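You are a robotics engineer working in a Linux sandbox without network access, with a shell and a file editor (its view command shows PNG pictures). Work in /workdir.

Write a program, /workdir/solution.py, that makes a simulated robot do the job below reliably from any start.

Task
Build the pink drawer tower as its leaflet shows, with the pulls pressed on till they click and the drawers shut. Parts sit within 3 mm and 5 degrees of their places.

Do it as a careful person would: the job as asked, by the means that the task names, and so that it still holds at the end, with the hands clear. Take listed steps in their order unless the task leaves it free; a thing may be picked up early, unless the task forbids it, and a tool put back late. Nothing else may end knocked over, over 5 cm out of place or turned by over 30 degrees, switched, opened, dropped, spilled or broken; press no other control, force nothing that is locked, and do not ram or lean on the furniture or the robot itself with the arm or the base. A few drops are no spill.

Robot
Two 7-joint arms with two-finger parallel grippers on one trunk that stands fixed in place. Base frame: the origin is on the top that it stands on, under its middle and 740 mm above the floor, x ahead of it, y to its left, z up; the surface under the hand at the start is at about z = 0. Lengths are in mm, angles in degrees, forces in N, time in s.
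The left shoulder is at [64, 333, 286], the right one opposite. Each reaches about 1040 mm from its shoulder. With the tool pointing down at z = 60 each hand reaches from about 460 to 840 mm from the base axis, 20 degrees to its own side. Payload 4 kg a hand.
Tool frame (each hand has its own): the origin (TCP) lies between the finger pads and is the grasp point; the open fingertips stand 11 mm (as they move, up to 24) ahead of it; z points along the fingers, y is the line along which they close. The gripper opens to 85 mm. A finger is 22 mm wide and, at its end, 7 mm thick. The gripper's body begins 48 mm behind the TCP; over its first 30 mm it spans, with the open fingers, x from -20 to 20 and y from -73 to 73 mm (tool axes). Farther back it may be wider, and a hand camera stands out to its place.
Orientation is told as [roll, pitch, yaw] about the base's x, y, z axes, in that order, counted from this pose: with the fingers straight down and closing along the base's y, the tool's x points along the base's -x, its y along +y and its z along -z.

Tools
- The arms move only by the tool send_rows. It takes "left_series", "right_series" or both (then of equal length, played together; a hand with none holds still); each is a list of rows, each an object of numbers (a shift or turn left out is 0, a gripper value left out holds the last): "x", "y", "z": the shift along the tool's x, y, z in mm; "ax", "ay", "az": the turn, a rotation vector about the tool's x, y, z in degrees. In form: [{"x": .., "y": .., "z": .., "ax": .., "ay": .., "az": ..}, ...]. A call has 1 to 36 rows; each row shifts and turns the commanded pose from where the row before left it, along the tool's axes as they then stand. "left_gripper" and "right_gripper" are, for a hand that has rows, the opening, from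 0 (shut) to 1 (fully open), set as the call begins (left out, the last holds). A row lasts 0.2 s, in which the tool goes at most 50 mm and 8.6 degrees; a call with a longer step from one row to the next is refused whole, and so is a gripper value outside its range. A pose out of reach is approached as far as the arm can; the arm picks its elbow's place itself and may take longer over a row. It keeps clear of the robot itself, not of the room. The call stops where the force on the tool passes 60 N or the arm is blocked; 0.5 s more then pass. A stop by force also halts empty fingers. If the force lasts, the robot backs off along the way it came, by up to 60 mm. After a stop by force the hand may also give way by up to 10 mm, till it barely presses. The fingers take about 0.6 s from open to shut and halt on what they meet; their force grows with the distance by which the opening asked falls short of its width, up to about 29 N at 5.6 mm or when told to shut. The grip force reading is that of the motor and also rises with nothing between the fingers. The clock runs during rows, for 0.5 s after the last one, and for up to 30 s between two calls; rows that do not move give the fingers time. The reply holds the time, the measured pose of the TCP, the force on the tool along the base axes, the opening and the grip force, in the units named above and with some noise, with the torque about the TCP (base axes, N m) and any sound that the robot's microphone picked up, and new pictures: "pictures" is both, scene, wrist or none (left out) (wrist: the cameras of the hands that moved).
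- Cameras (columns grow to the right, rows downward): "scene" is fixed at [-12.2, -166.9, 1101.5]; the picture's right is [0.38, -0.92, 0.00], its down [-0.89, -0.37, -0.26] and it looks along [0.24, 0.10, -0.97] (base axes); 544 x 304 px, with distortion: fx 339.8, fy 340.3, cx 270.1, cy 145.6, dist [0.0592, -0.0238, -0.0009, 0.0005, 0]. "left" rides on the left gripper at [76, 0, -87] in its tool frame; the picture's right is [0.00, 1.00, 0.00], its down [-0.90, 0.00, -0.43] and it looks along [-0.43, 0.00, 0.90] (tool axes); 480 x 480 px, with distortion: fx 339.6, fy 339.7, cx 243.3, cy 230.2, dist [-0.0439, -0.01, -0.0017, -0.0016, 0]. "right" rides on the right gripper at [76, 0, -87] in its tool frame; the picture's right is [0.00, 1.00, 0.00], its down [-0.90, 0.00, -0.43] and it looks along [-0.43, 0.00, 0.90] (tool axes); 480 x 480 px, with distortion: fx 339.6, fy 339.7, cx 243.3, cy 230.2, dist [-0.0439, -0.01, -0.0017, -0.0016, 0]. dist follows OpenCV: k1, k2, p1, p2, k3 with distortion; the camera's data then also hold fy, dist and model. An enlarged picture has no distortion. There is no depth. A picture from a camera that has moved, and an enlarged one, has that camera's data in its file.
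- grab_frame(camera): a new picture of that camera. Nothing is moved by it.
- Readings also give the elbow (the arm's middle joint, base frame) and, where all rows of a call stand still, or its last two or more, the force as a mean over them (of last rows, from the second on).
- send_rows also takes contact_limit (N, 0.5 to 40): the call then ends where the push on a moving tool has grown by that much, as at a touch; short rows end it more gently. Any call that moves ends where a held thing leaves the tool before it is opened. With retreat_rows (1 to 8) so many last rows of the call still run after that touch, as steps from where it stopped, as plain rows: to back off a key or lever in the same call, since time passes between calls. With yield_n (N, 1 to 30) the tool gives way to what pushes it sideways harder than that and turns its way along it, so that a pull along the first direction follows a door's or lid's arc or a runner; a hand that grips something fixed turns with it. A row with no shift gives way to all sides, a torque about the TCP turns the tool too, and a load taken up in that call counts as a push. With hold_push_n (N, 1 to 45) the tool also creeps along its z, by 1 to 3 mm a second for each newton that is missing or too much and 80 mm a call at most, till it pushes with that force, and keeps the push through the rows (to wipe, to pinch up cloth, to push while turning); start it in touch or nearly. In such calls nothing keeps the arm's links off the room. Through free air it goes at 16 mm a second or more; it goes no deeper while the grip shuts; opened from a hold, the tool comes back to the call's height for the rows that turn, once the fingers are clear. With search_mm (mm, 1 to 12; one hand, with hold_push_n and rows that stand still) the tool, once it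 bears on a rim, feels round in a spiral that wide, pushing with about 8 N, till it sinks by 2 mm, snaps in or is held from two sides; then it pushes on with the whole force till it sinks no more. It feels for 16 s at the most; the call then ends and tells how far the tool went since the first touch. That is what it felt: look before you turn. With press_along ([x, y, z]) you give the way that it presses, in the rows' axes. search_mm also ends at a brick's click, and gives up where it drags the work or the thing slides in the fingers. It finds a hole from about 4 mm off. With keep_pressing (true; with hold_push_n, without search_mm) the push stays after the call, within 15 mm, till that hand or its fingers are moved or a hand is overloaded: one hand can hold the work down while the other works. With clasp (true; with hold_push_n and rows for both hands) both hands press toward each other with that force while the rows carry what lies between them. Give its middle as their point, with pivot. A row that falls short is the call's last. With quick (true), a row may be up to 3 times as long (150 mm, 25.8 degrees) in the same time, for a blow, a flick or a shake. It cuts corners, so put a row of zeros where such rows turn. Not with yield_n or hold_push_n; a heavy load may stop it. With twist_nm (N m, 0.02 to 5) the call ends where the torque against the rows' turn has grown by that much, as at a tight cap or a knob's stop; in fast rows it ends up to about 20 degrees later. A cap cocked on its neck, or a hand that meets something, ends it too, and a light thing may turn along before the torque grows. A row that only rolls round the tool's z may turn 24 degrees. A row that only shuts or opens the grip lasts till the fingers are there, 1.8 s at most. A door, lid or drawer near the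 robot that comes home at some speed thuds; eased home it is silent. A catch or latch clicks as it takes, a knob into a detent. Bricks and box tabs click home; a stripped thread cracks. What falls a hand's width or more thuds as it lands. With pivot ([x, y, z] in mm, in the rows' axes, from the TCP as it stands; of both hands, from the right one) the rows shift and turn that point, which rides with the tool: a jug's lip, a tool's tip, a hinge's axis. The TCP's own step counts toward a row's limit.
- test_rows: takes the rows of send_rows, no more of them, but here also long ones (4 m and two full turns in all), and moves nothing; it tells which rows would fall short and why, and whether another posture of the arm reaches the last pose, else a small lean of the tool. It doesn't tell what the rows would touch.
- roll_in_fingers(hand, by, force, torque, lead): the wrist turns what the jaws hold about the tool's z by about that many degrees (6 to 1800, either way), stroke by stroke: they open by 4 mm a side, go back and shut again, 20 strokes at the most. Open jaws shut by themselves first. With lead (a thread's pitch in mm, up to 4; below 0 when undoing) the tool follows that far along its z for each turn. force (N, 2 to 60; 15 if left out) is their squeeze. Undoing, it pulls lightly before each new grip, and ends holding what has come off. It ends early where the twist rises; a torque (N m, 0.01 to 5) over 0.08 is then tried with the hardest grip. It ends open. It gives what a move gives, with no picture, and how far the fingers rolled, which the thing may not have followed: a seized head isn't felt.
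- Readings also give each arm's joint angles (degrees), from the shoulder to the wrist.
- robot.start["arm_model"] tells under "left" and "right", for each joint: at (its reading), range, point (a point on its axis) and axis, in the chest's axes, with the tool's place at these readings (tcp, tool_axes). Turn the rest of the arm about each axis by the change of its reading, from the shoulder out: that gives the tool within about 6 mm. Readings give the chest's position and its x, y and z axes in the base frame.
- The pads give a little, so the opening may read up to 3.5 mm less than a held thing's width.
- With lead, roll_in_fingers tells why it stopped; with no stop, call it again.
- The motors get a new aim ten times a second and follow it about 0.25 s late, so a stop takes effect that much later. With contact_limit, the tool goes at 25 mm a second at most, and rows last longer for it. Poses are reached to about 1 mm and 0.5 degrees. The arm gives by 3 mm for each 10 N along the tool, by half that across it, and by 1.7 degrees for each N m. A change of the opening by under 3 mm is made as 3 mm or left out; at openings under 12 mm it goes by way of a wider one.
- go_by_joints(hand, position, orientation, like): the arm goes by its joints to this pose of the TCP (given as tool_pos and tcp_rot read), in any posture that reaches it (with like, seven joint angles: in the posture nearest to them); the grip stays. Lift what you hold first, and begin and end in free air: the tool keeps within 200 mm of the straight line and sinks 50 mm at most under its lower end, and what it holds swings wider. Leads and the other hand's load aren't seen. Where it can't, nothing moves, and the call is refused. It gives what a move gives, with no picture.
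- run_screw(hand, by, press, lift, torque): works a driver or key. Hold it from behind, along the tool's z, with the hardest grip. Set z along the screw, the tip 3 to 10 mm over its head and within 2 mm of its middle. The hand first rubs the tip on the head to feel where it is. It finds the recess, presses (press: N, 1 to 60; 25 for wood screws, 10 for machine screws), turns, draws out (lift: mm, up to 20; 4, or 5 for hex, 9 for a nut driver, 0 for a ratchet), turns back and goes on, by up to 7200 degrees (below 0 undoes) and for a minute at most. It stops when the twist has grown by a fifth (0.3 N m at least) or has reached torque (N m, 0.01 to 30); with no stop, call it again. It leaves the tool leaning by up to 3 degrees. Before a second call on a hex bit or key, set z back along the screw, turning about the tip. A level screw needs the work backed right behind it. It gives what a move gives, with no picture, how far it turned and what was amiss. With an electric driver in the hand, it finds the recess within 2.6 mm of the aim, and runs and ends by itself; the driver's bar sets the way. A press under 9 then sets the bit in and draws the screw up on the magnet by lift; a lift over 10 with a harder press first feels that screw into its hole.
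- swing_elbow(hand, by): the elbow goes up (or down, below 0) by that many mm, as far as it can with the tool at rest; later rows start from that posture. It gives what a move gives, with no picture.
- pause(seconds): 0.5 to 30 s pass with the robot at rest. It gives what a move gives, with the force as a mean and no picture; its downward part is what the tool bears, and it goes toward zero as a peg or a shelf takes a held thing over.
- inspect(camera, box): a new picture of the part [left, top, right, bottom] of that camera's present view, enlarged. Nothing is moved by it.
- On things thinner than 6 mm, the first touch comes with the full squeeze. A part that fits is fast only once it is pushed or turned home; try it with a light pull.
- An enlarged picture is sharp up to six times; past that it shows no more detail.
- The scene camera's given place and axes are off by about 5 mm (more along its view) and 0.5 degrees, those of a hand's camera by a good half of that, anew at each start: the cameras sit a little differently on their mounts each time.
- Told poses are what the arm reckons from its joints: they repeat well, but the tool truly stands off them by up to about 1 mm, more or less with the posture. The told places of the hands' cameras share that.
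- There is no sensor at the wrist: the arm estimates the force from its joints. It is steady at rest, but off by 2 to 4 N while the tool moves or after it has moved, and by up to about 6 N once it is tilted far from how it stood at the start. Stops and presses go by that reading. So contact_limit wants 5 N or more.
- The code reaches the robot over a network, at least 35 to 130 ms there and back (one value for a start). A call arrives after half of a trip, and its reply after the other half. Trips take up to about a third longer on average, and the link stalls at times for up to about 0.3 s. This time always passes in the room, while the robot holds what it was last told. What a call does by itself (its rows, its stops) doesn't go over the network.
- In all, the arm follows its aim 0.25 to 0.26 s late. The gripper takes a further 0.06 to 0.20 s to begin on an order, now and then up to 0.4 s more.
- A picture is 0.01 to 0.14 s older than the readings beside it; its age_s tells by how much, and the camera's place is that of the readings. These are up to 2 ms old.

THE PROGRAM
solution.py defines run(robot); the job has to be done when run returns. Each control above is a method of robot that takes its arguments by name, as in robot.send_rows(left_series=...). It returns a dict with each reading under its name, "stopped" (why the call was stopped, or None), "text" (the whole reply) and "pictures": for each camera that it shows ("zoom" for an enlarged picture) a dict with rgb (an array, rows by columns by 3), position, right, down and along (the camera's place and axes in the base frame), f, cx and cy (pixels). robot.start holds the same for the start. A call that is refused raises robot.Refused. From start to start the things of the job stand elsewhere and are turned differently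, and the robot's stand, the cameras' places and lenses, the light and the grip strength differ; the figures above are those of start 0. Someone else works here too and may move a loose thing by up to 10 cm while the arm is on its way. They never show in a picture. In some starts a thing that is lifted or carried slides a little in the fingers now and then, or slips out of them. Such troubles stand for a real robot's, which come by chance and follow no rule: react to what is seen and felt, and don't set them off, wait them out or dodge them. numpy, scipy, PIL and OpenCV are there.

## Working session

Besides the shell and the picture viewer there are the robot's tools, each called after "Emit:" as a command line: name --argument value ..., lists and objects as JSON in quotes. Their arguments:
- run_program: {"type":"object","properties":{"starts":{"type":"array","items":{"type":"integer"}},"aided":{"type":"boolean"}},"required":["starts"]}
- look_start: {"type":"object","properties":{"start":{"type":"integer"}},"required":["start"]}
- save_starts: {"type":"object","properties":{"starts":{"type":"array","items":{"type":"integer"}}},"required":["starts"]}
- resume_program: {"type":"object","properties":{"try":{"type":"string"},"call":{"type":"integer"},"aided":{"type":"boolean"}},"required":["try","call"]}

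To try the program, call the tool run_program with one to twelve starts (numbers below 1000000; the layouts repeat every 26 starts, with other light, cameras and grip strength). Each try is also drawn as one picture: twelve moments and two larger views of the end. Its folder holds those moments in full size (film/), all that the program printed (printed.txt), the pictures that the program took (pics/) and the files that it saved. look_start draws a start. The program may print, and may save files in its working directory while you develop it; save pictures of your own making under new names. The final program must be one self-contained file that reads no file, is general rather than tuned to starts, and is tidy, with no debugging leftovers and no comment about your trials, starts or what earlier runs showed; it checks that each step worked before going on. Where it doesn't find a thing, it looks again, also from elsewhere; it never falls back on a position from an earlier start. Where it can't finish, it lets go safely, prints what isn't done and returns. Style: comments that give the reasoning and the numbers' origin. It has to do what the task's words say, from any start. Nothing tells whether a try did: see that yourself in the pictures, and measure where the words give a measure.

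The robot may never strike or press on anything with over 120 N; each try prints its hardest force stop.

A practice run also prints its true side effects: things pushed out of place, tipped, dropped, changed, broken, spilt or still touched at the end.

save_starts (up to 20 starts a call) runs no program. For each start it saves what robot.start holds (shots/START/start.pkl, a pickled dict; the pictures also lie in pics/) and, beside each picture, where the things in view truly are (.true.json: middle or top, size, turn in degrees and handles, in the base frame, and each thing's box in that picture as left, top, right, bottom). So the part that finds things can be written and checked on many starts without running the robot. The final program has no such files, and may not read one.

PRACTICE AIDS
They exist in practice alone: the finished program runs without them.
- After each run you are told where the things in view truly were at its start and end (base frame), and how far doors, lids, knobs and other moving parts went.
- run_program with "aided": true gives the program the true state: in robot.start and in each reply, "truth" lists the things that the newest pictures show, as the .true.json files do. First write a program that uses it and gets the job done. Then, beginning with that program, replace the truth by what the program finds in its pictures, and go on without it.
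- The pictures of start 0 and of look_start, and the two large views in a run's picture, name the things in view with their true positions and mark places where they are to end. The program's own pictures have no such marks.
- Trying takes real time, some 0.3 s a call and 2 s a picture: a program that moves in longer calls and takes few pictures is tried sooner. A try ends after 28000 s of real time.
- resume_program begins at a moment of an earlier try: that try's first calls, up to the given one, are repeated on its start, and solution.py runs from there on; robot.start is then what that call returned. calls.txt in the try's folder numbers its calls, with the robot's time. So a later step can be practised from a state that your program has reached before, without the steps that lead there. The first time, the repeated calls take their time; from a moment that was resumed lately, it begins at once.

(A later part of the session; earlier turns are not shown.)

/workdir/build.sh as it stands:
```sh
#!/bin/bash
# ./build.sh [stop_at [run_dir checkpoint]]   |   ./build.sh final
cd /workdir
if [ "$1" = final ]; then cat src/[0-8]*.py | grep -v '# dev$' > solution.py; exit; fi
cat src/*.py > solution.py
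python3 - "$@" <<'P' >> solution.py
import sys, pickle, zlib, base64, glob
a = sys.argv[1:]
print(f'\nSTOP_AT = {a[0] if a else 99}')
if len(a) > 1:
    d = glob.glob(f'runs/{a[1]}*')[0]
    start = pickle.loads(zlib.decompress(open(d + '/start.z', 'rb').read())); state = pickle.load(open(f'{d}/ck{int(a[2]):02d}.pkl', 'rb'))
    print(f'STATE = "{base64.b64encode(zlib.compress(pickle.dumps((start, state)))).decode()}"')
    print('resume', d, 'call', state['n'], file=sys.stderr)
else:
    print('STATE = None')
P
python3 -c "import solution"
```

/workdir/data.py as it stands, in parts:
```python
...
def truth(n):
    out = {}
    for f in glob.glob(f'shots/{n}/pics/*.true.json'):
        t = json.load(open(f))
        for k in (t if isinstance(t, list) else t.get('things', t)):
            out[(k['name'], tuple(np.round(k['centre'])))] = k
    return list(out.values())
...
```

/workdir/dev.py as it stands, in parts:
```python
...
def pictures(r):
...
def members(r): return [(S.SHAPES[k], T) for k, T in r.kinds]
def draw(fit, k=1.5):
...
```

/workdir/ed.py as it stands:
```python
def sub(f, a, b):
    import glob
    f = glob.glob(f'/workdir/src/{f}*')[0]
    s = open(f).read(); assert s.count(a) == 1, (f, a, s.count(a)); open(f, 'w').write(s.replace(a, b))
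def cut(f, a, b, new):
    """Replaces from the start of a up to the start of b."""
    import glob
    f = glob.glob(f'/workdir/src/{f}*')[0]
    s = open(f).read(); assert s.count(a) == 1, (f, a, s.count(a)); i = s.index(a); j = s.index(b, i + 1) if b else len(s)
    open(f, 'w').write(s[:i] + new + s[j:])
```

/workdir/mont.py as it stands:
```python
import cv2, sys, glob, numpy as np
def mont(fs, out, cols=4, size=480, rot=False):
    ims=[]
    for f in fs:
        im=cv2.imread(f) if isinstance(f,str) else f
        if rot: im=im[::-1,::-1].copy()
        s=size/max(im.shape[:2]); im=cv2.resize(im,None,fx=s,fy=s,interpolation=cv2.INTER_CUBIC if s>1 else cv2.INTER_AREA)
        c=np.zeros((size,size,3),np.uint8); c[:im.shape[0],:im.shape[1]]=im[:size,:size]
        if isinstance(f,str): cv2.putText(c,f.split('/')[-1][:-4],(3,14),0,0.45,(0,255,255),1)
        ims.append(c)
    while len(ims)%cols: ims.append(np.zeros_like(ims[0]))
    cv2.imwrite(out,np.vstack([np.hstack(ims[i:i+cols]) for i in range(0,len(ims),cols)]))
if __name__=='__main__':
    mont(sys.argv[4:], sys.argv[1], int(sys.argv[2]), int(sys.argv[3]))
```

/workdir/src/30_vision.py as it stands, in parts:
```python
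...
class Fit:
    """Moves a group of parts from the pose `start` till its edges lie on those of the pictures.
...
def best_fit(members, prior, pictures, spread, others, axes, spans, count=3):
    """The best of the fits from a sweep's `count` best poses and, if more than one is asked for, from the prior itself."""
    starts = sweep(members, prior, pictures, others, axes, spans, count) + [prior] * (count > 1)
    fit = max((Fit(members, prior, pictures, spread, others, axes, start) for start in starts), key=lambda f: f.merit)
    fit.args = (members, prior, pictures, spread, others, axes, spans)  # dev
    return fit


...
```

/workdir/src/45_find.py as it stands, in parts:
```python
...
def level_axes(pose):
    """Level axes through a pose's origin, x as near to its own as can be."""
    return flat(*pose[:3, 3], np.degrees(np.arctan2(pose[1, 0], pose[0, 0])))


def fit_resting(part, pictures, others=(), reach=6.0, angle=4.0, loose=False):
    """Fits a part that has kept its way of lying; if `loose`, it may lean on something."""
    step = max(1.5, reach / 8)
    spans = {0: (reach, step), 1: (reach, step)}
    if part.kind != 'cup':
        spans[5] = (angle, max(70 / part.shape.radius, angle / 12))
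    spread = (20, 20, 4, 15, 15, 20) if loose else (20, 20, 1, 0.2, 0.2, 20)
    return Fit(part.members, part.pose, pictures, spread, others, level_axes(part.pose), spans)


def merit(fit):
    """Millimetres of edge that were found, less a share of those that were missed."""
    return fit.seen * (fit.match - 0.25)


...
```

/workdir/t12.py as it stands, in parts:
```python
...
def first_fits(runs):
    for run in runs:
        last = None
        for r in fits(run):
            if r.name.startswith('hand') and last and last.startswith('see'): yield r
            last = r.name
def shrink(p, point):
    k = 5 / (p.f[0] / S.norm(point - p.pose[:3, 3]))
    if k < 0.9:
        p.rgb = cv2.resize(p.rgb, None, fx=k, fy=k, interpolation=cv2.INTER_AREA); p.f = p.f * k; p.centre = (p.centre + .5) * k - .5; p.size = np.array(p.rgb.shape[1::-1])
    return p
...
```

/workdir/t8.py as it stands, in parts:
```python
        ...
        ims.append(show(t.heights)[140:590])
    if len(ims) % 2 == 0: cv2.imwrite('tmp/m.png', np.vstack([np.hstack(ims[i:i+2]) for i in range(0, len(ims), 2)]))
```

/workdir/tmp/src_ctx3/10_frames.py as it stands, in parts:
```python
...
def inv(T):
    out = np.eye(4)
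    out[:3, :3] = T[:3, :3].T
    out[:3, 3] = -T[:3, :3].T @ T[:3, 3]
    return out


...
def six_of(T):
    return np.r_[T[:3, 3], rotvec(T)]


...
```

```bash
cd /workdir; cat src/80_job.py src/90_dev.py; cat dev.py; cat t12.py; cat t7.py
```

```text
# ------------------------------------------------------------------ the job

# The leaflet's steps after the base.
STEPS = ['wall', 'wall', 'drawer', 'pull', 'divider', 'shelf'] * 2 + ['wall', 'wall', 'drawer', 'pull', 'divider', 'top', 'cup']


class Job:
    TRIES = 14

    def __init__(self, robot):
        self.rig = Rig(robot)
        self.world = World(self.rig)
        self.pilot = Pilot(self.world)
        self.scout = Scout(self.pilot)
        self.watch = Watch(self.scout)
        self.hands = Hands(self.watch)

    def seats(self, step):
        """The seat of a step's part, once for each way round in which it fits."""
        tower, kind = self.world.tower, STEPS[step]
        floor = 9 + 42 * (step // 6)  # the base is 9 mm thick, a wall 34 mm high and a shelf 8 mm thick
        host = [p for p in tower if p.kind == 'drawer'][-1] if kind in ('pull', 'divider') else tower[0]
        place, entry, turns = dict(
            wall=(shift(PEG_X * (2 * (step % 2) - 1), 0, floor), 7, (0, 180)),
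            drawer=(shift(0, -1, floor), 34, [0]),
            pull=(shift(0, -60, 14), 8.5, [0]),
            divider=(shift(0, 0, 4), 26, (0, 180)),
            shelf=(shift(0, 0, floor + 34), 15, [0]),
            top=(shift(0, 0, floor + 34), 15, [0]),
            cup=(shift(0, 22, floor - 3), 11, range(0, 360, 60)))[kind]
        return [Seat(place @ turn(Z, yaw), host, entry) for yaw in turns]

    def stops(self, part, spot):
        return [Seat(flat(*spot, 0, yaw) @ rest) for rest in STOPS[part.kind] for yaw in range(0, 360, 60)]

    def choose(self, kind, seats, shunned):
        """A plan for one of the loose parts of a kind; those before the tower's front go first, to make room there."""
        world = self.world
        front = apply(world.tower[0].pose, [0, -70, 0])
        parts = sorted((p for p in world.loose if p.kind == kind), key=lambda p: norm(p.middle - front))
        plans = []
        for part in parts:
            plans += filter(None, [plan_move(world, part, seats, (), shunned)])
            if plans and (plans[-1].cost < 2 or norm(part.middle - world.tower[0].middle) < 80):
                return plans[-1]
        for tries in range(3):
            if plans and min(plan.cost for plan in plans) < 5:
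                break
            for part in parts:
                for spot in itertools.islice(world.free_spots(part), tries, tries + 1):
                    plans += filter(None, [plan_move(world, part, seats, self.stops(part, spot), shunned)])
                if plans:
                    return min(plans, key=lambda plan: plan.cost)
        if not plans:
            raise Setback(f'no {kind} can be brought to its place')
        return min(plans, key=lambda plan: plan.cost)

    def recover(self):
        """Gets the hands into free air and finds again what is lost."""
        for arm in self.rig.arms:
            arm.aim = arm.pose
            if self.world.terrain(arm.aim[:3, 3], 360, 2.0).headroom(arm.aim, arm.points, 6)[0] < 16:
                arm.line(self.pilot.above(arm, arm.aim, 10), 8)
        for part in [p for p in self.world.parts if p.lost]:
            self.watch.refind(part)

    def persist(self, action, *arguments):
        """Does something over again till it works."""
        for tries in range(self.TRIES):
            try:
                if tries:
                    self.recover()
                return action(*arguments)
            except Setback as setback:
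                log('SETBACK', setback)  # dev
                reason = setback
        raise reason

    def lay_aside(self, arm):
        """Lays the held part down as it is turned now, or as near to that as it can rest."""
        part = arm.held
        grip, stops = inv(arm.grasp), [s for spot in itertools.islice(self.world.free_spots(part), 4) for s in self.stops(part, spot)]
        tools = np.array([stop.goal @ grip for stop in stops])
        costs = reach_cost(self.world, arm, tools) + (lean_of(tools) / 35) ** 2
        for k in np.argsort(costs)[:12]:
            if np.isfinite(costs[k] + Berth(self.world, part, stops[k].goal).cost(grip[None], np.array([arm.width]))[0]):
                return self.hands.lay(arm, stops[k])
        raise Setback(f'there is no room to lay the {part.kind} down')

    def install(self, step, tried):
        """Builds in a step's part. `tried` gathers the plans, one entry for each go at a seat."""
        hands, seats = self.hands, self.seats(step)
        if tried and tried[-1].arm.held and (tried[-1].seat.host is None or sum(p is tried[-1] for p in tried) >= 3):
            self.lay_aside(tried[-1].arm)
        plan = tried[-1] if tried and tried[-1].arm.held else None
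        if plan:
            tried.append(plan)
        while not (plan and plan.seat.host):
            plan = self.choose(STEPS[step], seats, tried)
            log('PLAN', plan.part.kind, np.round(plan.part.middle), plan.arm.name, 'width', plan.width, 'cost', round(plan.cost, 2), 'leans',  # dev
                round(lean_of(plan.part.pose @ plan.grip)), round(lean_of(plan.seat.goal @ plan.grip)), '' if plan.seat.host else f'STOP at {np.round(six_of(plan.seat.goal))}')  # dev
            tried.append(plan)
            hands.take(plan)
            if plan.seat.host is None:
                hands.lay(plan.arm, plan.seat)
                self.watch.study(plan.part)
                if len(tried) > 2 * self.TRIES:
                    raise Setback(f'the {plan.part.kind} does not stay as it is laid down')
        hands.put(plan.arm, plan.seat, PECKS[:4 * sum(p is plan for p in tried) - 3])
        if plan.part.kind == 'pull' and 'snap' not in self.rig.heard:
            hands.press(plan.part, plan.seat)
        self.watch.check(plan.arm, plan.part, plan.seat)
        self.world.tower.append(plan.part)

    def shut(self, level, look):
        """Sees to it that a drawer is in as far as it goes."""
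        drawer, pull = ([p for p in self.world.tower if p.kind == kind][level] for kind in ('drawer', 'pull'))
        if look:
            self.watch.face(drawer)
        out = -1 - apply(inv(self.world.tower[0].pose), drawer.pose[:3, 3])[1]
        log('    drawer', level, 'is out by', round(out, 2))  # dev
        if out > 1.5:
            self.hands.push_in(pull, out + 0.7)
            raise Setback('a drawer stood out')

    def build(self):
        world = self.world
        if not world.tower:  # dev
            self.scout.survey()
            world.tower = [p for p in world.parts if p.kind == 'base']
            for part in world.parts:
                if part.kind in ('base', 'pull'):
                    self.watch.study(part)
        for step in range(len(world.tower) - 1, len(STEPS)):
            checkpoint(self)  # dev
            self.persist(self.install, step, [])
        checkpoint(self)  # dev
        for level in range(3):
            self.persist(self.shut, level, True)


import time, pickle, traceback
_T0, _LOG, _N = time.time(), [], [0, 0, 0.0]
np.set_printoptions(suppress=True, linewidth=200)

def log(*a):
    if not _LOG: _LOG.append(open('log.txt', 'w'))
    print(f'[{time.time() - _T0:4.0f} {_N[2]:5.0f}]', *a, file=_LOG[0], flush=True)

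def log_call(rig, name, arguments):
    _N[0] += 1; r = rig.reply; _N[2] = r.get('t', 0)
    hand = arguments.get('hand') or ('left' if 'left_series' in arguments else 'right')
    opts = {k: (round(v, 2) if isinstance(v, float) else v) for k, v in arguments.items() if not k.endswith('series') and k not in ('hand', 'like', 'position', 'orientation')}
    extra = {k: v for k, v in r.items() if k not in ('text', 'pictures', 'stopped', 't') and not k.startswith(('left', 'right', 'chest', 'hardest', 'stops so'))}
    log('   .', name[:5], hand[0], len(arguments.get(hand + '_series', [])), opts or '', r[hand + '_tool_pos'], r[hand + '_tcp_rot'], 'F', r[hand + '_force'], 'w', r[hand + '_gripper_width'],
        'q', np.round(r[hand + '_joint angles']).astype(int).tolist(), extra or '', ('STOP ' + r['stopped']) if r['stopped'] else '')
    known = ('t:', 'left_', 'right_', 'chest ')
    for line in r['text'].splitlines():
        if line.strip() and not any(k in line for k in ('joints allow', 'so far', 'row 1')) and not line.startswith(known) and line != r['stopped']: log('   TEXT', line[:300])

def log_world(world):
    for p in world.parts: log('  part', p.kind, np.round(p.pose[:3, 3], 1), round(yaw_of(p.pose), 1), round(tilt_of(p.pose), 1), round(float(getattr(p, 'match', 0)), 2))
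    h = world.terrain((400, 0), 700, 2.0).heights
    v = np.interp(h, [0, 12, 50, 100, 300, 2000], [0, 50, 110, 160, 225, 255]).astype(np.uint8)
    cv2.imwrite('terrain.png', cv2.applyColorMap(np.ascontiguousarray(v.T[::-1, ::-1]), cv2.COLORMAP_TURBO)[140:590])

def log_fit(name, *fits):
    _N[1] += 1
    ims = {}
    for fit in fits:
        for o, targets, w in fit.pairs:
            p = o.picture
            im = ims.setdefault(id(p), cv2.resize(p.rgb[:, :, ::-1], None, fx=1.5, fy=1.5, interpolation=cv2.INTER_CUBIC))
            trust = w / edge_weights(o, 1.0)
            for uv, t in zip(o.uv, trust):
                cv2.circle(im, tuple(np.round(((uv + .5) * 1.5 - .5) * 8).astype(int)), 7, (0, 255, 0) if t > 0.3 else (255, 80, 0), -1, cv2.LINE_AA, 3)
    for k, im in enumerate(ims.values()): cv2.imwrite(f'f{_N[1]:03d}_{name}{k}.jpg', im, [cv2.IMWRITE_JPEG_QUALITY, 88])
    members, prior, pictures, spread, others, axes, spans = fits[0].args
    kinds = {id(s): k for k, s in SHAPES.items()}
    pics = [(p.told, p.f, p.mount, p.blinds, p.arm.name) for p in pictures]
    pickle.dump((_N[1], name, [(kinds[id(s)], T) for s, T in members], prior, pics, spread, list(others), axes, spans, fits[0].pose), open('fits.pkl', 'ab'))
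    log(f'  fit f{_N[1]:03d} {name}', *[f'match {f.match:.2f} seen {f.seen:.0f} doubt {np.round(f.doubt, 2)}' for f in fits])

class Counted:
    """Counts the robot's calls, as calls.txt does."""
    def __init__(self, robot, start, n): self._r, self.start, self.n, self.Refused = robot, start, n, robot.Refused
    def __getattr__(self, name):
        def f(**k):
            self.n += 1
            return getattr(self._r, name)(**k)
        return f

def checkpoint(job):
    w, rig = job.world, job.rig
    state = dict(parts=[(p.kind, p.pose) for p in w.parts], hosts=[p.host and w.parts.index(p.host) for p in w.parts], tower=[w.parts.index(p) for p in w.tower], heights=w.relief.heights,
                 arms=[(a.mount, a.aim, a in job.pilot.parked) for a in rig.arms], n=rig.robot.n)
    pickle.dump(state, open(f'ck{len(w.tower):02d}.pkl', 'wb'))
    log(f'=== checkpoint {len(w.tower)} at call {rig.robot.n}')
    if len(w.tower) >= STOP_AT: raise SystemExit

def run(robot):
    if STATE:
        import base64, zlib
        start, state = pickle.loads(zlib.decompress(base64.b64decode(STATE)))
        start = {**start, **{k: v for k, v in robot.start.items() if k != 'pictures'}}
        job = Job(Counted(robot, start, state['n'])); w = job.world
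        w.parts = [Part(*p) for p in state['parts']]; w.tower = [w.parts[k] for k in state['tower']]; w.relief.heights = state['heights']
        for p, h in zip(w.parts, state['hosts']): p.host = None if h is None else w.parts[h]
        for a, (mount, aim, parked) in zip(job.rig.arms, state['arms']):
            a.mount, a.aim, a.told_camera = mount, aim, start['told'][a.name]
            if parked: job.pilot.parked.add(a)
    else:
        start = robot.start
        job = Job(Counted(robot, start, 0))
    small = {**start, 'pictures': {k: {**v, 'rgb': 0 * np.asarray(v['rgb'])} for k, v in start['pictures'].items()}, 'told': {a.name: a.told_camera for a in job.rig.arms}}
    import zlib
    open('start.z', 'wb').write(zlib.compress(pickle.dumps(small)))
    try:
        job.build()
    except SystemExit:
        pass
    except Exception:
        log(traceback.format_exc()); print(traceback.format_exc()[-500:])
import json, glob, cv2, numpy as np, os
import solution as S
def load(path, mount=np.eye(4)):
    d = json.load(open(path[:-4] + '.json')); d['rgb'] = cv2.imread(path)[:, :, ::-1].copy()
    return S.Picture(d, mount)
def overlay(pic, members, pose, others=(), k=2, img=None):
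    im = cv2.resize(pic.rgb[:, :, ::-1], None, fx=k, fy=k, interpolation=cv2.INTER_CUBIC) if img is None else img
    o = S.Outline(members, pose, pic, others)
    if len(o.uv):
        off, tr, _ = S.pull_of_edges(o, 1.0)
        for uv, t in zip(o.uv, tr):
            cv2.circle(im, tuple(np.round(((uv + .5) * k - .5)*8).astype(int)), 8, (0, 255, 0) if t > 0.35 else (255, 80, 0), -1, cv2.LINE_AA, 3)
    return im
def one(kind): return [(S.SHAPES[kind], np.eye(4))]
def state(run, k):
    import pickle, zlib
    d = glob.glob(f'runs/{run}*')[0]; st = pickle.load(open(f'{d}/ck{k:02d}.pkl', 'rb'))
    class R: pass
    r = R(); r.start = pickle.loads(zlib.decompress(open(d + '/start.z', 'rb').read())); r.Refused = KeyError
    job = S.Job(r); w = job.world
    w.parts = [S.Part(*p) for p in st['parts']]; w.tower = [w.parts[i] for i in st['tower']]; w.relief.heights = st['heights']
    for a, (m, aim, _) in zip(job.rig.arms, st['arms']): a.mount, a.aim, a.told_camera = m, aim, r.start['told'][a.name]
    return job
def shot(job, run, name, side=1, opening=20):
    arm = job.rig.arms[side]; p = load(glob.glob(f'runs/{run}*/pics/{name}*.png')[0], arm.mount)
    p.blinds = [(p.told @ S.inv(arm.told_camera), S.finger_boxes(opening))]; return p
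np.set_printoptions(suppress=True, linewidth=200, precision=2)
class Rec: pass
def fits(run, names=None):
    """The Fit inputs that a run logged."""
    import pickle
    d = glob.glob(f'runs/{run}*')[0]
    metas = [(f[:-5] + '.png', json.load(open(f))) for f in sorted(glob.glob(d + '/pics/*.json')) if 'true' not in f]
    key = np.array([m['position'] + m['along'] + [m['f']] for _, m in metas])
    out, fh = [], open(d + '/fits.pkl', 'rb')
    while True:
        try: n, name, members, prior, pics, spread, others, axes, spans, pose = pickle.load(fh)
        except EOFError: break
        if names and not name.startswith(names): continue
        r = Rec(); r.n, r.name, r.kinds, r.prior, r.spread, r.others, r.axes, r.spans, r.pose, r.run = n, name, members, prior, spread, others, axes, spans, pose, run
        r.pics = []
        for told, f, mount, blinds, arm in pics:
            k = np.argmin(abs(key - np.r_[told[:3, 3], told[:3, 2], f[0]]) @ [1, 1, 1, 100, 100, 100, 1])
            r.pics.append((metas[k][0], mount, blinds)); r.arm = arm
        out.append(r)
    return out
def pictures(r):
    out = []
    for f, mount, blinds in r.pics:
        p = load(f, mount); p.blinds = []
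        for pose, boxes in blinds:
            if len(boxes) == 13 and hasattr(S, 'finger_blinds'): boxes = S.finger_blinds(2 * boxes[6, 0, 1])
            p.blinds.append((pose, boxes))
        out.append(p)
    return out
def members(r): return [(S.SHAPES[k], T) for k, T in r.kinds]
def draw(fit, k=1.5):
    ims = []
    for o, targets, w in fit.pairs:
        im = cv2.resize(o.picture.rgb[:, :, ::-1], None, fx=k, fy=k, interpolation=cv2.INTER_CUBIC)
        for uv, t in zip(o.uv, w / S.edge_weights(o, 1.0)):
            cv2.circle(im, tuple(np.round(((uv + .5) * k - .5) * 8).astype(int)), 7, (0, 255, 0) if t > 0.3 else (255, 80, 0), -1, cv2.LINE_AA, 3)
        ims.append(im)
    return ims
# in-hand fits: recovery from simulated slides
from dev import *
import sys, re
def first_fits(runs):
    for run in runs:
        last = None
        for r in fits(run):
            if r.name.startswith('hand') and last and last.startswith('see'): yield r
            last = r.name
def shrink(p, point):
    k = 5 / (p.f[0] / S.norm(point - p.pose[:3, 3]))
    if k < 0.9:
        p.rgb = cv2.resize(p.rgb, None, fx=k, fy=k, interpolation=cv2.INTER_AREA); p.f = p.f * k; p.centre = (p.centre + .5) * k - .5; p.size = np.array(p.rgb.shape[1::-1])
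    return p
def err(kind, A, B):
    c = S.corners(S.SHAPES[kind].bounds[None])[0][::2]
    return S.norm(S.apply(A, c) - S.apply(B, c)).max()
if __name__ == '__main__':
  R = list(first_fits(['020_start27', '020_start34']))
  for spec in sys.argv[1:]:
    keep = dict(S.P); S.P.update(eval(f'dict({spec})')); rng = np.random.default_rng(0); res = {}
    for r in R:
        kind = r.kinds[0][0]; pics = [shrink(p, r.prior[:3, 3]) for p in pictures(r)]
        spread, spans = (4, 0.5, 4, 1, 6, 1), {0: (9, 1), 2: (9, 1), 4: (14, 2)}
        ref = S.Fit(members(r), r.prior, pics, (0.8, 0.5, 0.8, 0.7, 1, 0.7), (), r.axes, r.prior)
        out = [ref.match, err(kind, ref.pose, r.prior)]
        for k in range(3):
            M = r.axes @ S.nudge(rng.uniform(-1, 1, 6) * [5, 0, 5, 0, 8, 0] * (k > 0))
            f = S.best_fit(members(r), M @ S.inv(r.axes) @ r.prior, pics, spread, (), M, spans, S.P.get('count', 3))
            out.append(err(kind, f.pose, ref.pose))
        res.setdefault(kind, []).append(out)
    print(spec)
    for kind, v in res.items():
        v = np.array(v); print(f'  {kind:8s} n{len(v)} match {v[:,0].min():.2f}/{v[:,0].mean():.2f} ref-prior {v[:,1].mean():.1f}/{v[:,1].max():.1f} still {np.median(v[:,2]):.1f}/{v[:,2].max():.1f} slid {np.median(v[:,3:]):.1f} bad {np.mean(v[:,3:] > 2):.2f}', flush=True)
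    S.P.clear(); S.P.update(keep)
import data, cv2, numpy as np, solution as S, sys, time, pickle
for n in map(int, sys.argv[1:]):
    wide, zoom = data.survey(n); P = data.parts(n); t0 = time.time()
    found = S.search(list(S.KIT), wide, [], np.array([0, -650.]), np.array([800, 750.]))
    out = []
    for k, T in P:
        c = [f for f in found if f.kind == k and S.norm(f.pose[:2, 3] - T[:2, 3]) < 10]
        if not c: out.append(f'MISS {k}'); continue
        d = S.wrap(S.yaw_of(c[0].pose) - S.yaw_of(T), 180 if k in ('wall', 'divider') else 360)
        if abs(d) > 3: out.append(f'{k} yaw {d:.0f}')
    print(n, f'{time.time()-t0:.0f}s', len(found), out, {k: [round(float(f.match), 2) for f in found if f.kind == k] for k in S.KIT}, flush=True)
    pickle.dump([(f.kind, f.pose) for f in found], open(f'tmp/found{n}.pkl', 'wb'))
```

```bash
cd /workdir; python3 - <<'E'
from ed import *
sub('45', "    return Fit(part.members, part.pose, pictures, spread, others, level_axes(part.pose), spans)\n\n\ndef merit(fit):\n    \"\"\"Millimetres of edge that were found, less a share of those that were missed.\"\"\"\n    return fit.seen * (fit.match - 0.25)\n",
 "    return best_fit(part.members, part.pose, pictures, spread, others, level_axes(part.pose), spans, count)\n\n\ndef merit(fit):\n    return fit.merit\n")
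sub('45', "reach=6.0, angle=4.0, loose=False):", "reach=6.0, angle=4.0, loose=False, count=1):")
E
./build.sh; cat > t13.py <<'E'
from t12 import *
R = list(first_fits(['020_start27', '020_start34']))
ims=[]
for kind in sys.argv[1:]:
  for r in [r for r in R if r.kinds[0][0]==kind][:6]:
    pics = [shrink(p, r.prior[:3, 3]) for p in pictures(r)]
    ref = S.Fit(members(r), r.prior, pics, (0.8, 0.5, 0.8, 0.7, 1, 0.7), (), r.axes, r.prior)
    im = cv2.resize(draw(ref, 500/pics[0].size[0])[0], (500,500)); cv2.putText(im, f'{r.n} {ref.match:.2f} c{ref.colour:.2f} {ref.seen:.0f}', (5,20), 0, .7, (0,0,0), 2); ims.append(im)
while len(ims)%3: ims.append(0*ims[0])
cv2.imwrite('tmp/m.png', np.vstack([np.hstack(ims[i:i+3]) for i in range(0,len(ims),3)]))
E
python3 t13.py pull; ls runs; cat runs/020_start27*/printed.txt | head; tail -3 runs/020_start27*/log.txt | cut -c1-200
```

```text
003_start21
004_start21
005_start21
006_start21
007_start21
008_start18
008_start21
009_start0
009_start1
009_start10
009_start11
009_start2
009_start3
009_start4
009_start5
009_start6
009_start7
009_start8
009_start9
010_start12
010_start13
010_start14
010_start15
010_start16
010_start17
010_start19
010_start20
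010_start22
010_start23
010_start24
010_start25
011_start15
011_start18
011_start8
012_start21
013_start18
014_start18
015_start21
016_start21
017_start21
018_start21
019_start21
020_start27
020_start34
ion.py", line 2132, in build
    self.persist(self.install, step, [])
    ~~~~~~~~~~~~^^^^^^^^^^^^^^^^^^^^^^^^
  File "solution.py", line 2073, in persist
    raise reason
  File "solution.py", line 2069, in persist
    return action(*arguments)
  File "solution.py", line 2095, in install
    plan = self.choose(STEPS[step], seats, tried)
  File "solution.py", line 2051, in choose
    raise Setback(f'no {kind} can be brought to its place')
<run_path>.Setback: no shelf can be brought to its place
```

View /workdir/tmp/m.png

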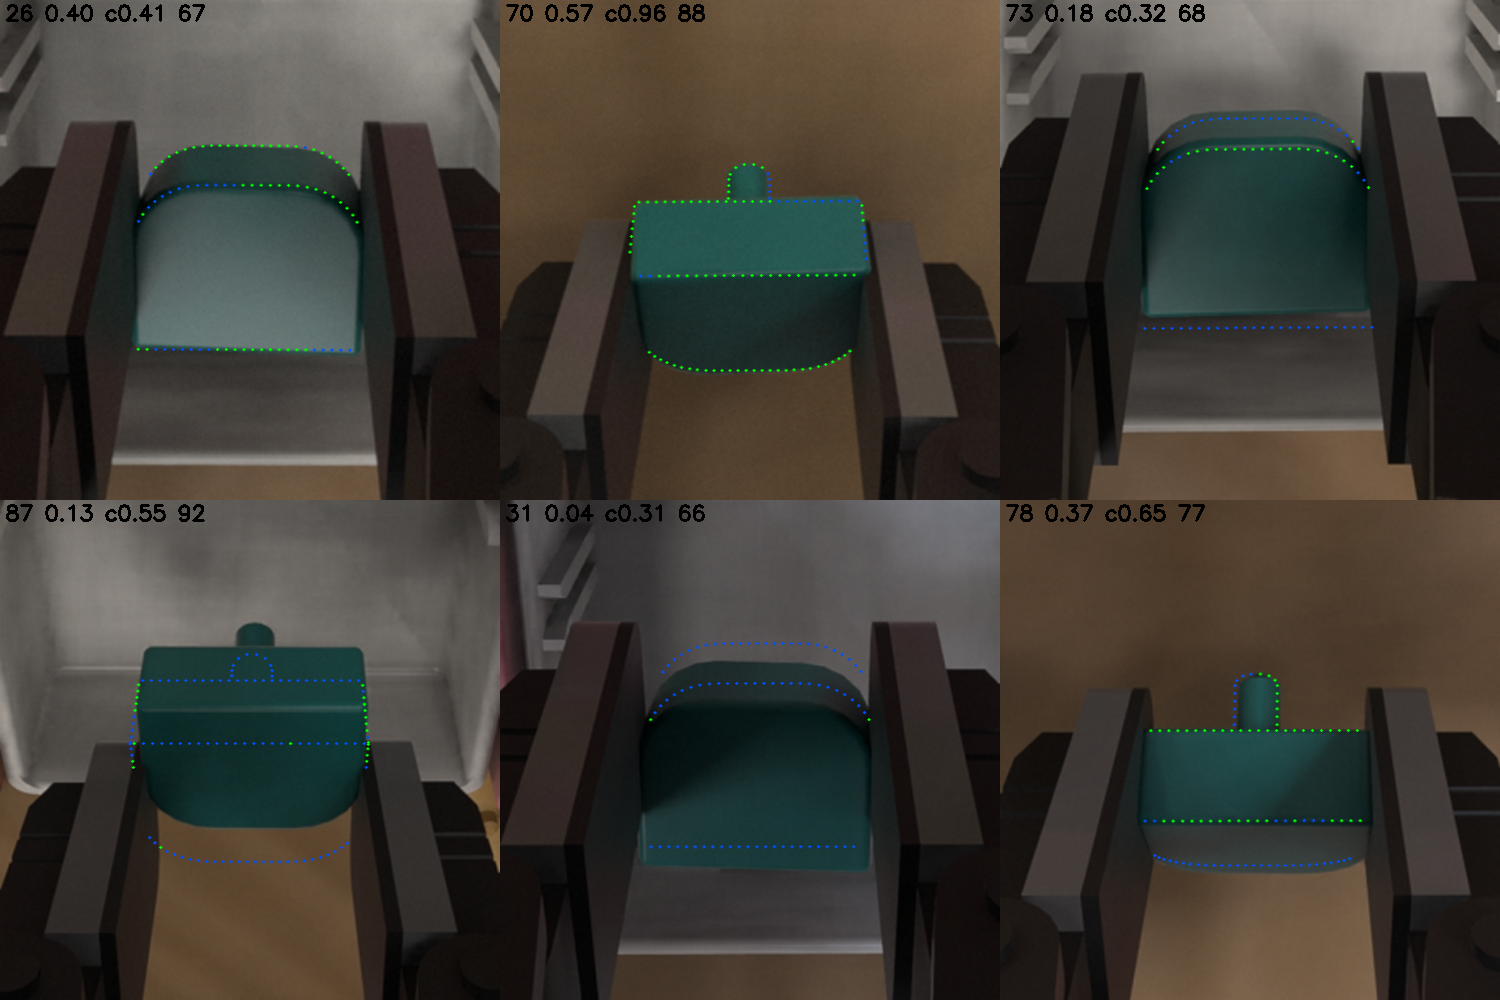

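```bash
cd /workdir; cat > t13.py <<'E'
from t12 import *
R = list(first_fits(['020_start27', '020_start34']))
ims=[]; rng=np.random.default_rng(0)
for kind in sys.argv[1:]:
  for r in [r for r in R if r.kinds[0][0]==kind][:6]:
    pics = [shrink(p, r.prior[:3, 3]) for p in pictures(r)]
    spread, spans = (4, 0.5, 4, 1, 6, 1), {0: (9, 1), 2: (9, 1), 4: (14, 2)}
    ref = S.best_fit(members(r), r.prior, pics, spread, (), r.axes, spans, 5)
    h0 = S.Fit(members(r), r.prior, pics, spread, (), r.axes, r.prior)
    six = S.six_of(S.inv(r.axes) @ ref.pose @ S.inv(r.prior) @ r.axes)
    print(kind, r.run, r.n, six, f'{ref.match:.2f} {h0.match:.2f}', ref.doubt)
    im = cv2.resize(draw(ref, 500/pics[0].size[0])[0], (500,500)); cv2.putText(im, f'{r.n} {ref.match:.2f} c{ref.colour:.2f} {ref.seen:.0f} {np.round(six[[0,2,4]],1)}', (5,20), 0, .7, (255,255,255), 2); ims.append(im)
while len(ims)%3: ims.append(0*ims[0])
cv2.imwrite('tmp/m.png', np.vstack([np.hstack(ims[i:i+3]) for i in range(0,len(ims),3)]))
E
python3 t13.py pull;  python3 t13.py wall divider
```

```text
pull 020_start27 26 [-0.72  0.04 -0.37 -0.19  2.52  0.16] 0.53 0.51 [0.99 0.33 1.39 0.92 1.76 0.9 ]
pull 020_start27 70 [-0.18 -0.01  0.08  0.52 -2.26 -0.53] 0.65 0.63 [0.73 0.26 1.15 0.88 1.17 0.8 ]
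pull 020_start27 73 [-0.84 -0.06  2.65  0.32  2.79 -0.22] 0.59 0.31 [0.96 0.35 1.28 0.9  1.85 0.88]
pull 020_start27 87 [ 2.25  0.38  3.87 -0.29  1.68  0.3 ] 0.69 0.14 [0.62 0.25 0.97 0.83 1.2  0.77]
pull 020_start34 31 [-1.4  -0.15 -2.1  -0.25  0.95  0.48] 0.60 0.04 [0.92 0.35 1.38 0.91 1.88 0.87]
pull 020_start34 78 [ 0.99  0.36 -0.64 -0.29 -2.98  0.34] 0.56 0.55 [1.16 0.32 1.77 0.91 1.11 0.83]
wall 020_start27 6 [-0.14 -0.32  0.11 -0.26 -0.19  0.04] 0.53 0.53 [0.38 0.19 0.6  0.7  0.54 0.15]
wall 020_start27 11 [-0.82 -0.46  0.13 -0.28 -0.19 -0.15] 0.52 0.52 [0.38 0.19 0.61 0.71 0.56 0.15]
wall 020_start27 45 [-0.25 -0.29  0.01 -0.23 -0.17 -0.24] 0.53 0.53 [0.38 0.19 0.61 0.71 0.56 0.15]
wall 020_start27 53 [-0.32 -0.11 -3.06 -0.13 -0.45 -0.14] 0.51 0.46 [0.39 0.19 0.63 0.73 0.58 0.16]
wall 020_start27 58 [-0.46 -0.18  0.83 -0.15 -0.34  0.11] 0.60 0.60 [0.3  0.19 0.53 0.71 0.51 0.15]
wall 020_start34 6 [ 0.73 -0.67 -0.16 -0.07 -0.09 -0.11] 0.50 0.50 [0.33 0.2  0.56 0.78 0.49 0.17]
divider 020_start27 33 [-0.61  0.09  0.23  0.05 -0.5   0.4 ] 0.56 0.55 [1.43 0.3  3.64 0.75 2.61 0.64]
divider 020_start27 94 [-0.94  0.08  0.32 -0.08 -2.06  0.47] 0.50 0.50 [1.37 0.31 3.57 0.91 2.78 0.66]
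divider 020_start34 38 [-1.57  0.09  0.2   0.28 -1.25  0.46] 0.52 0.52 [1.34 0.32 3.61 0.75 2.23 0.66]
divider 020_start34 88 [-1.73  0.22  0.24  0.5  -1.25  0.51] 0.58 0.58 [1.36 0.31 3.62 0.67 2.3  0.66]
divider 020_start34 125 [-1.78  0.27  0.4   0.36 -1.41  0.67] 0.57 0.56 [1.35 0.31 3.62 0.7  2.26 0.67]
```

View /workdir/tmp/m.png

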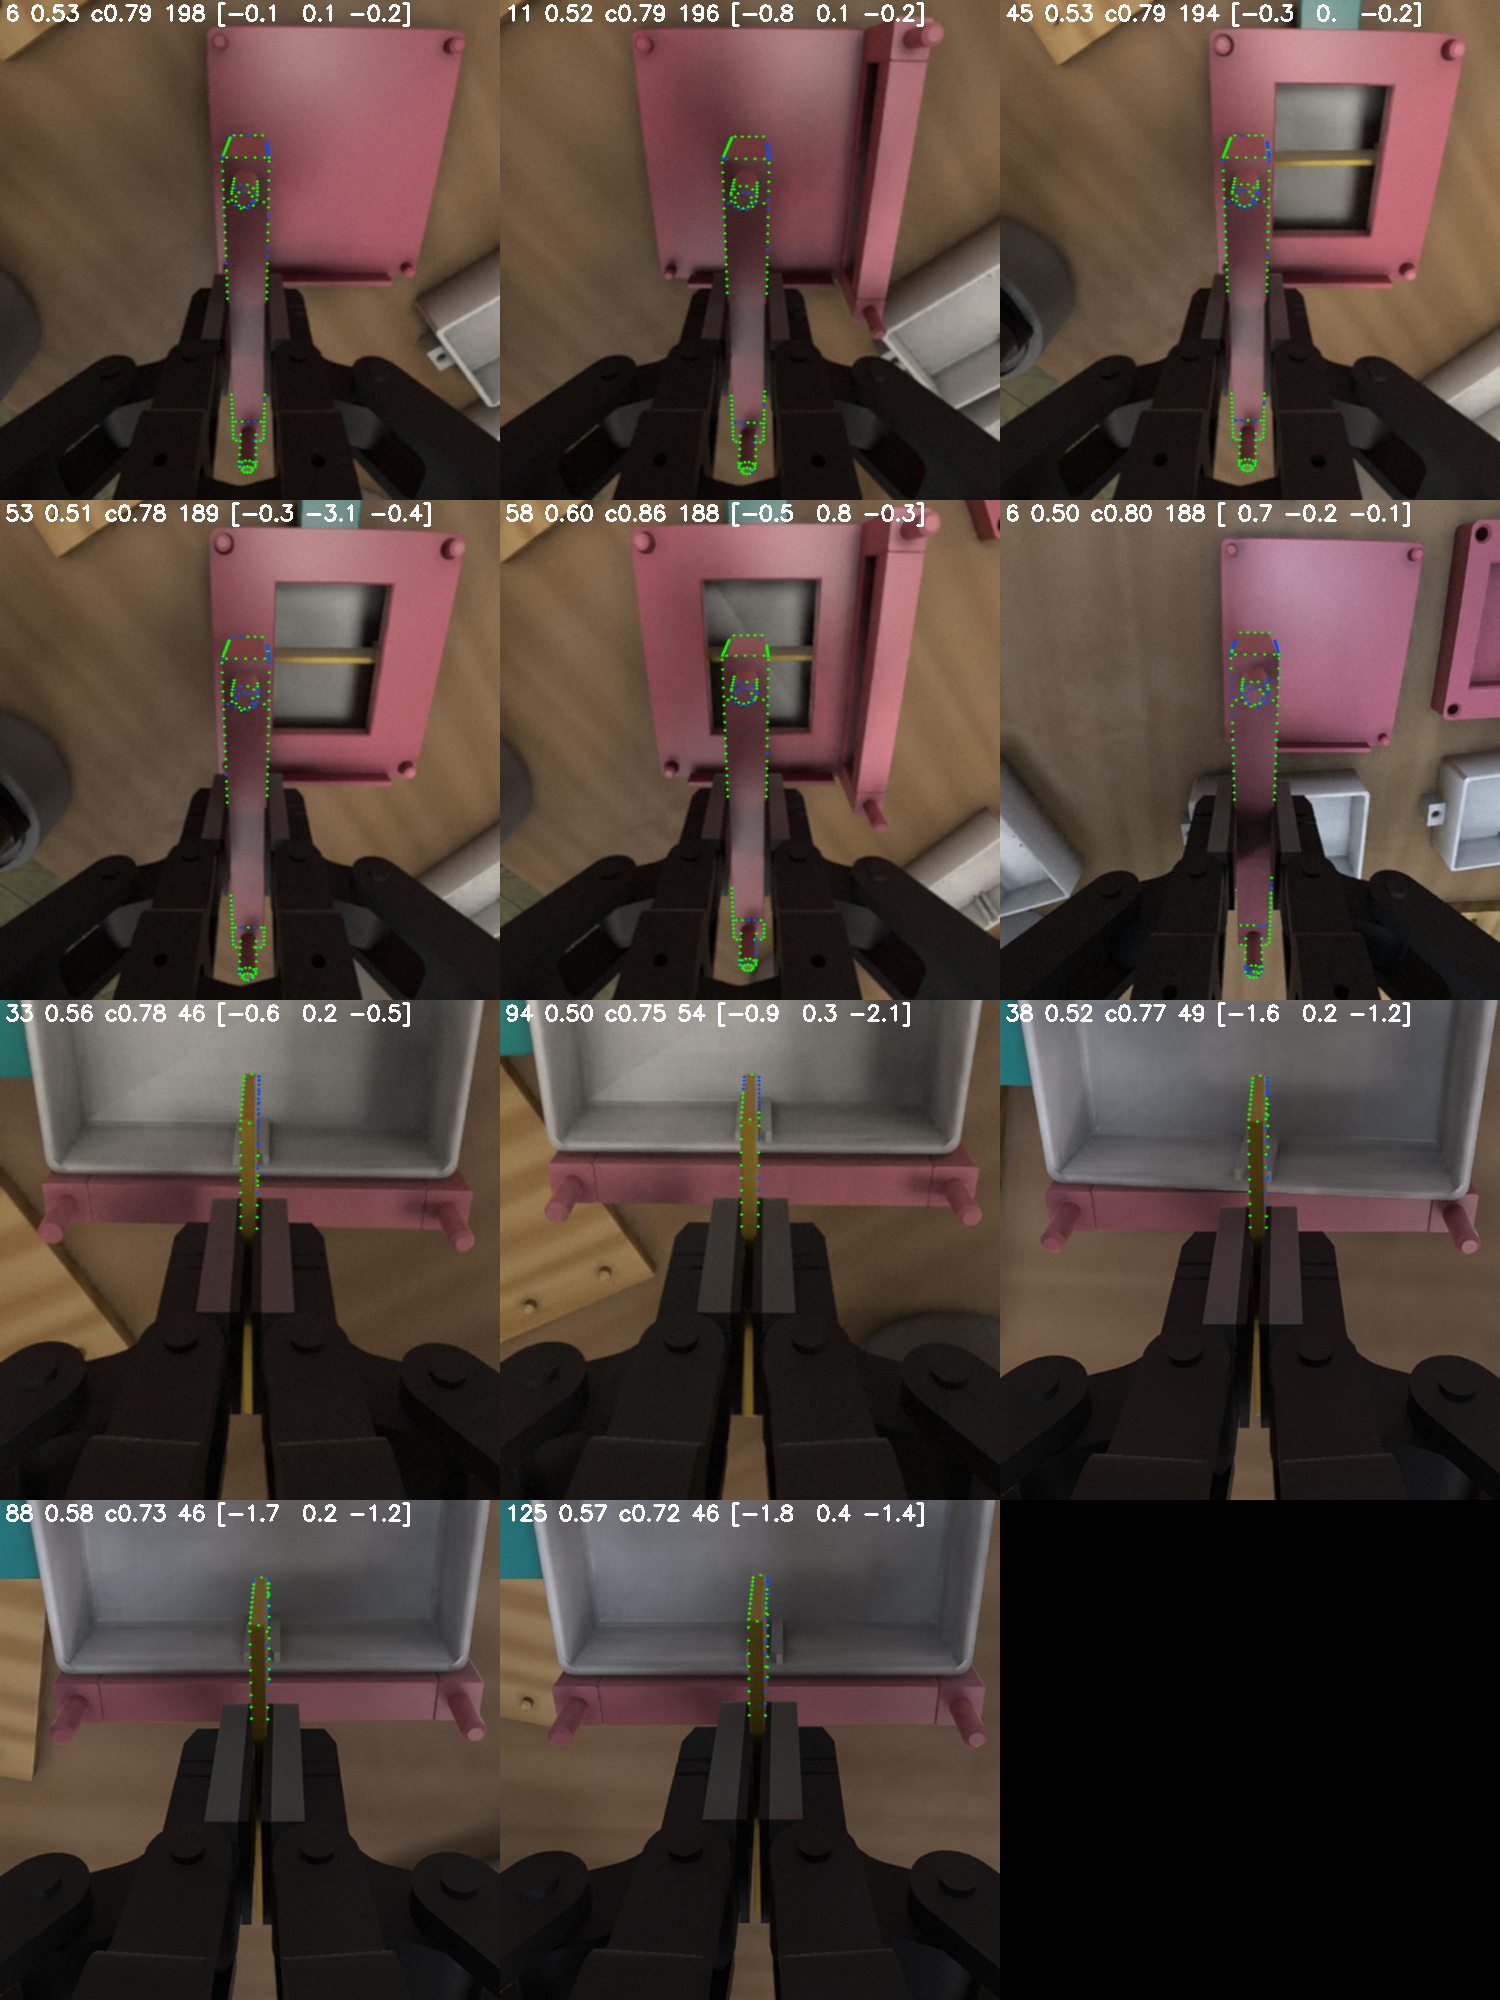

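```bash
cd /workdir; ls runs/020_start34*/ | grep -i divider; python3 mont.py tmp/m.png 2 720 $(ls runs/020_start34*/f*see_divider*.jpg | head -2) $(ls runs/020_start34*/f*check_divider*.jpg | head -2); python3 -c "
import data
for t in data.truth(21):
    if 'divider' in t['name'] or 'pull' in t['name']: print(t)
" | head -4 | cut -c1-400
```

```text
f037_see_divider0.jpg
f038_hand_divider0.jpg
f041_hand_divider0.jpg
f046_check_divider0.jpg
f087_see_divider0.jpg
f088_hand_divider0.jpg
f093_check_divider0.jpg
f124_see_divider0.jpg
f125_hand_divider0.jpg
f130_check_divider0.jpg
{'name': 'drawer divider', 'centre': [411.0, -324.0, 17.0], 'size': [69.0, 3.0, 25.0], 'yaw': -90.0, 'tilt': 0, 'foot_top_z': [4.0, 29.0], 'box': [-15, 163, 47, 170]}
{'name': 'drawer divider', 'centre': [455.0, -324.0, 17.0], 'size': [69.0, 3.0, 25.0], 'yaw': -90.0, 'tilt': 0, 'foot_top_z': [4.0, 29.0], 'box': [-4, 196, 54, 203]}
{'name': 'drawer divider', 'centre': [499.0, -324.0, 17.0], 'size': [69.0, 3.0, 25.0], 'yaw': -90.0, 'tilt': 0, 'foot_top_z': [4.0, 29.0], 'box': [6, 226, 62, 234]}
```

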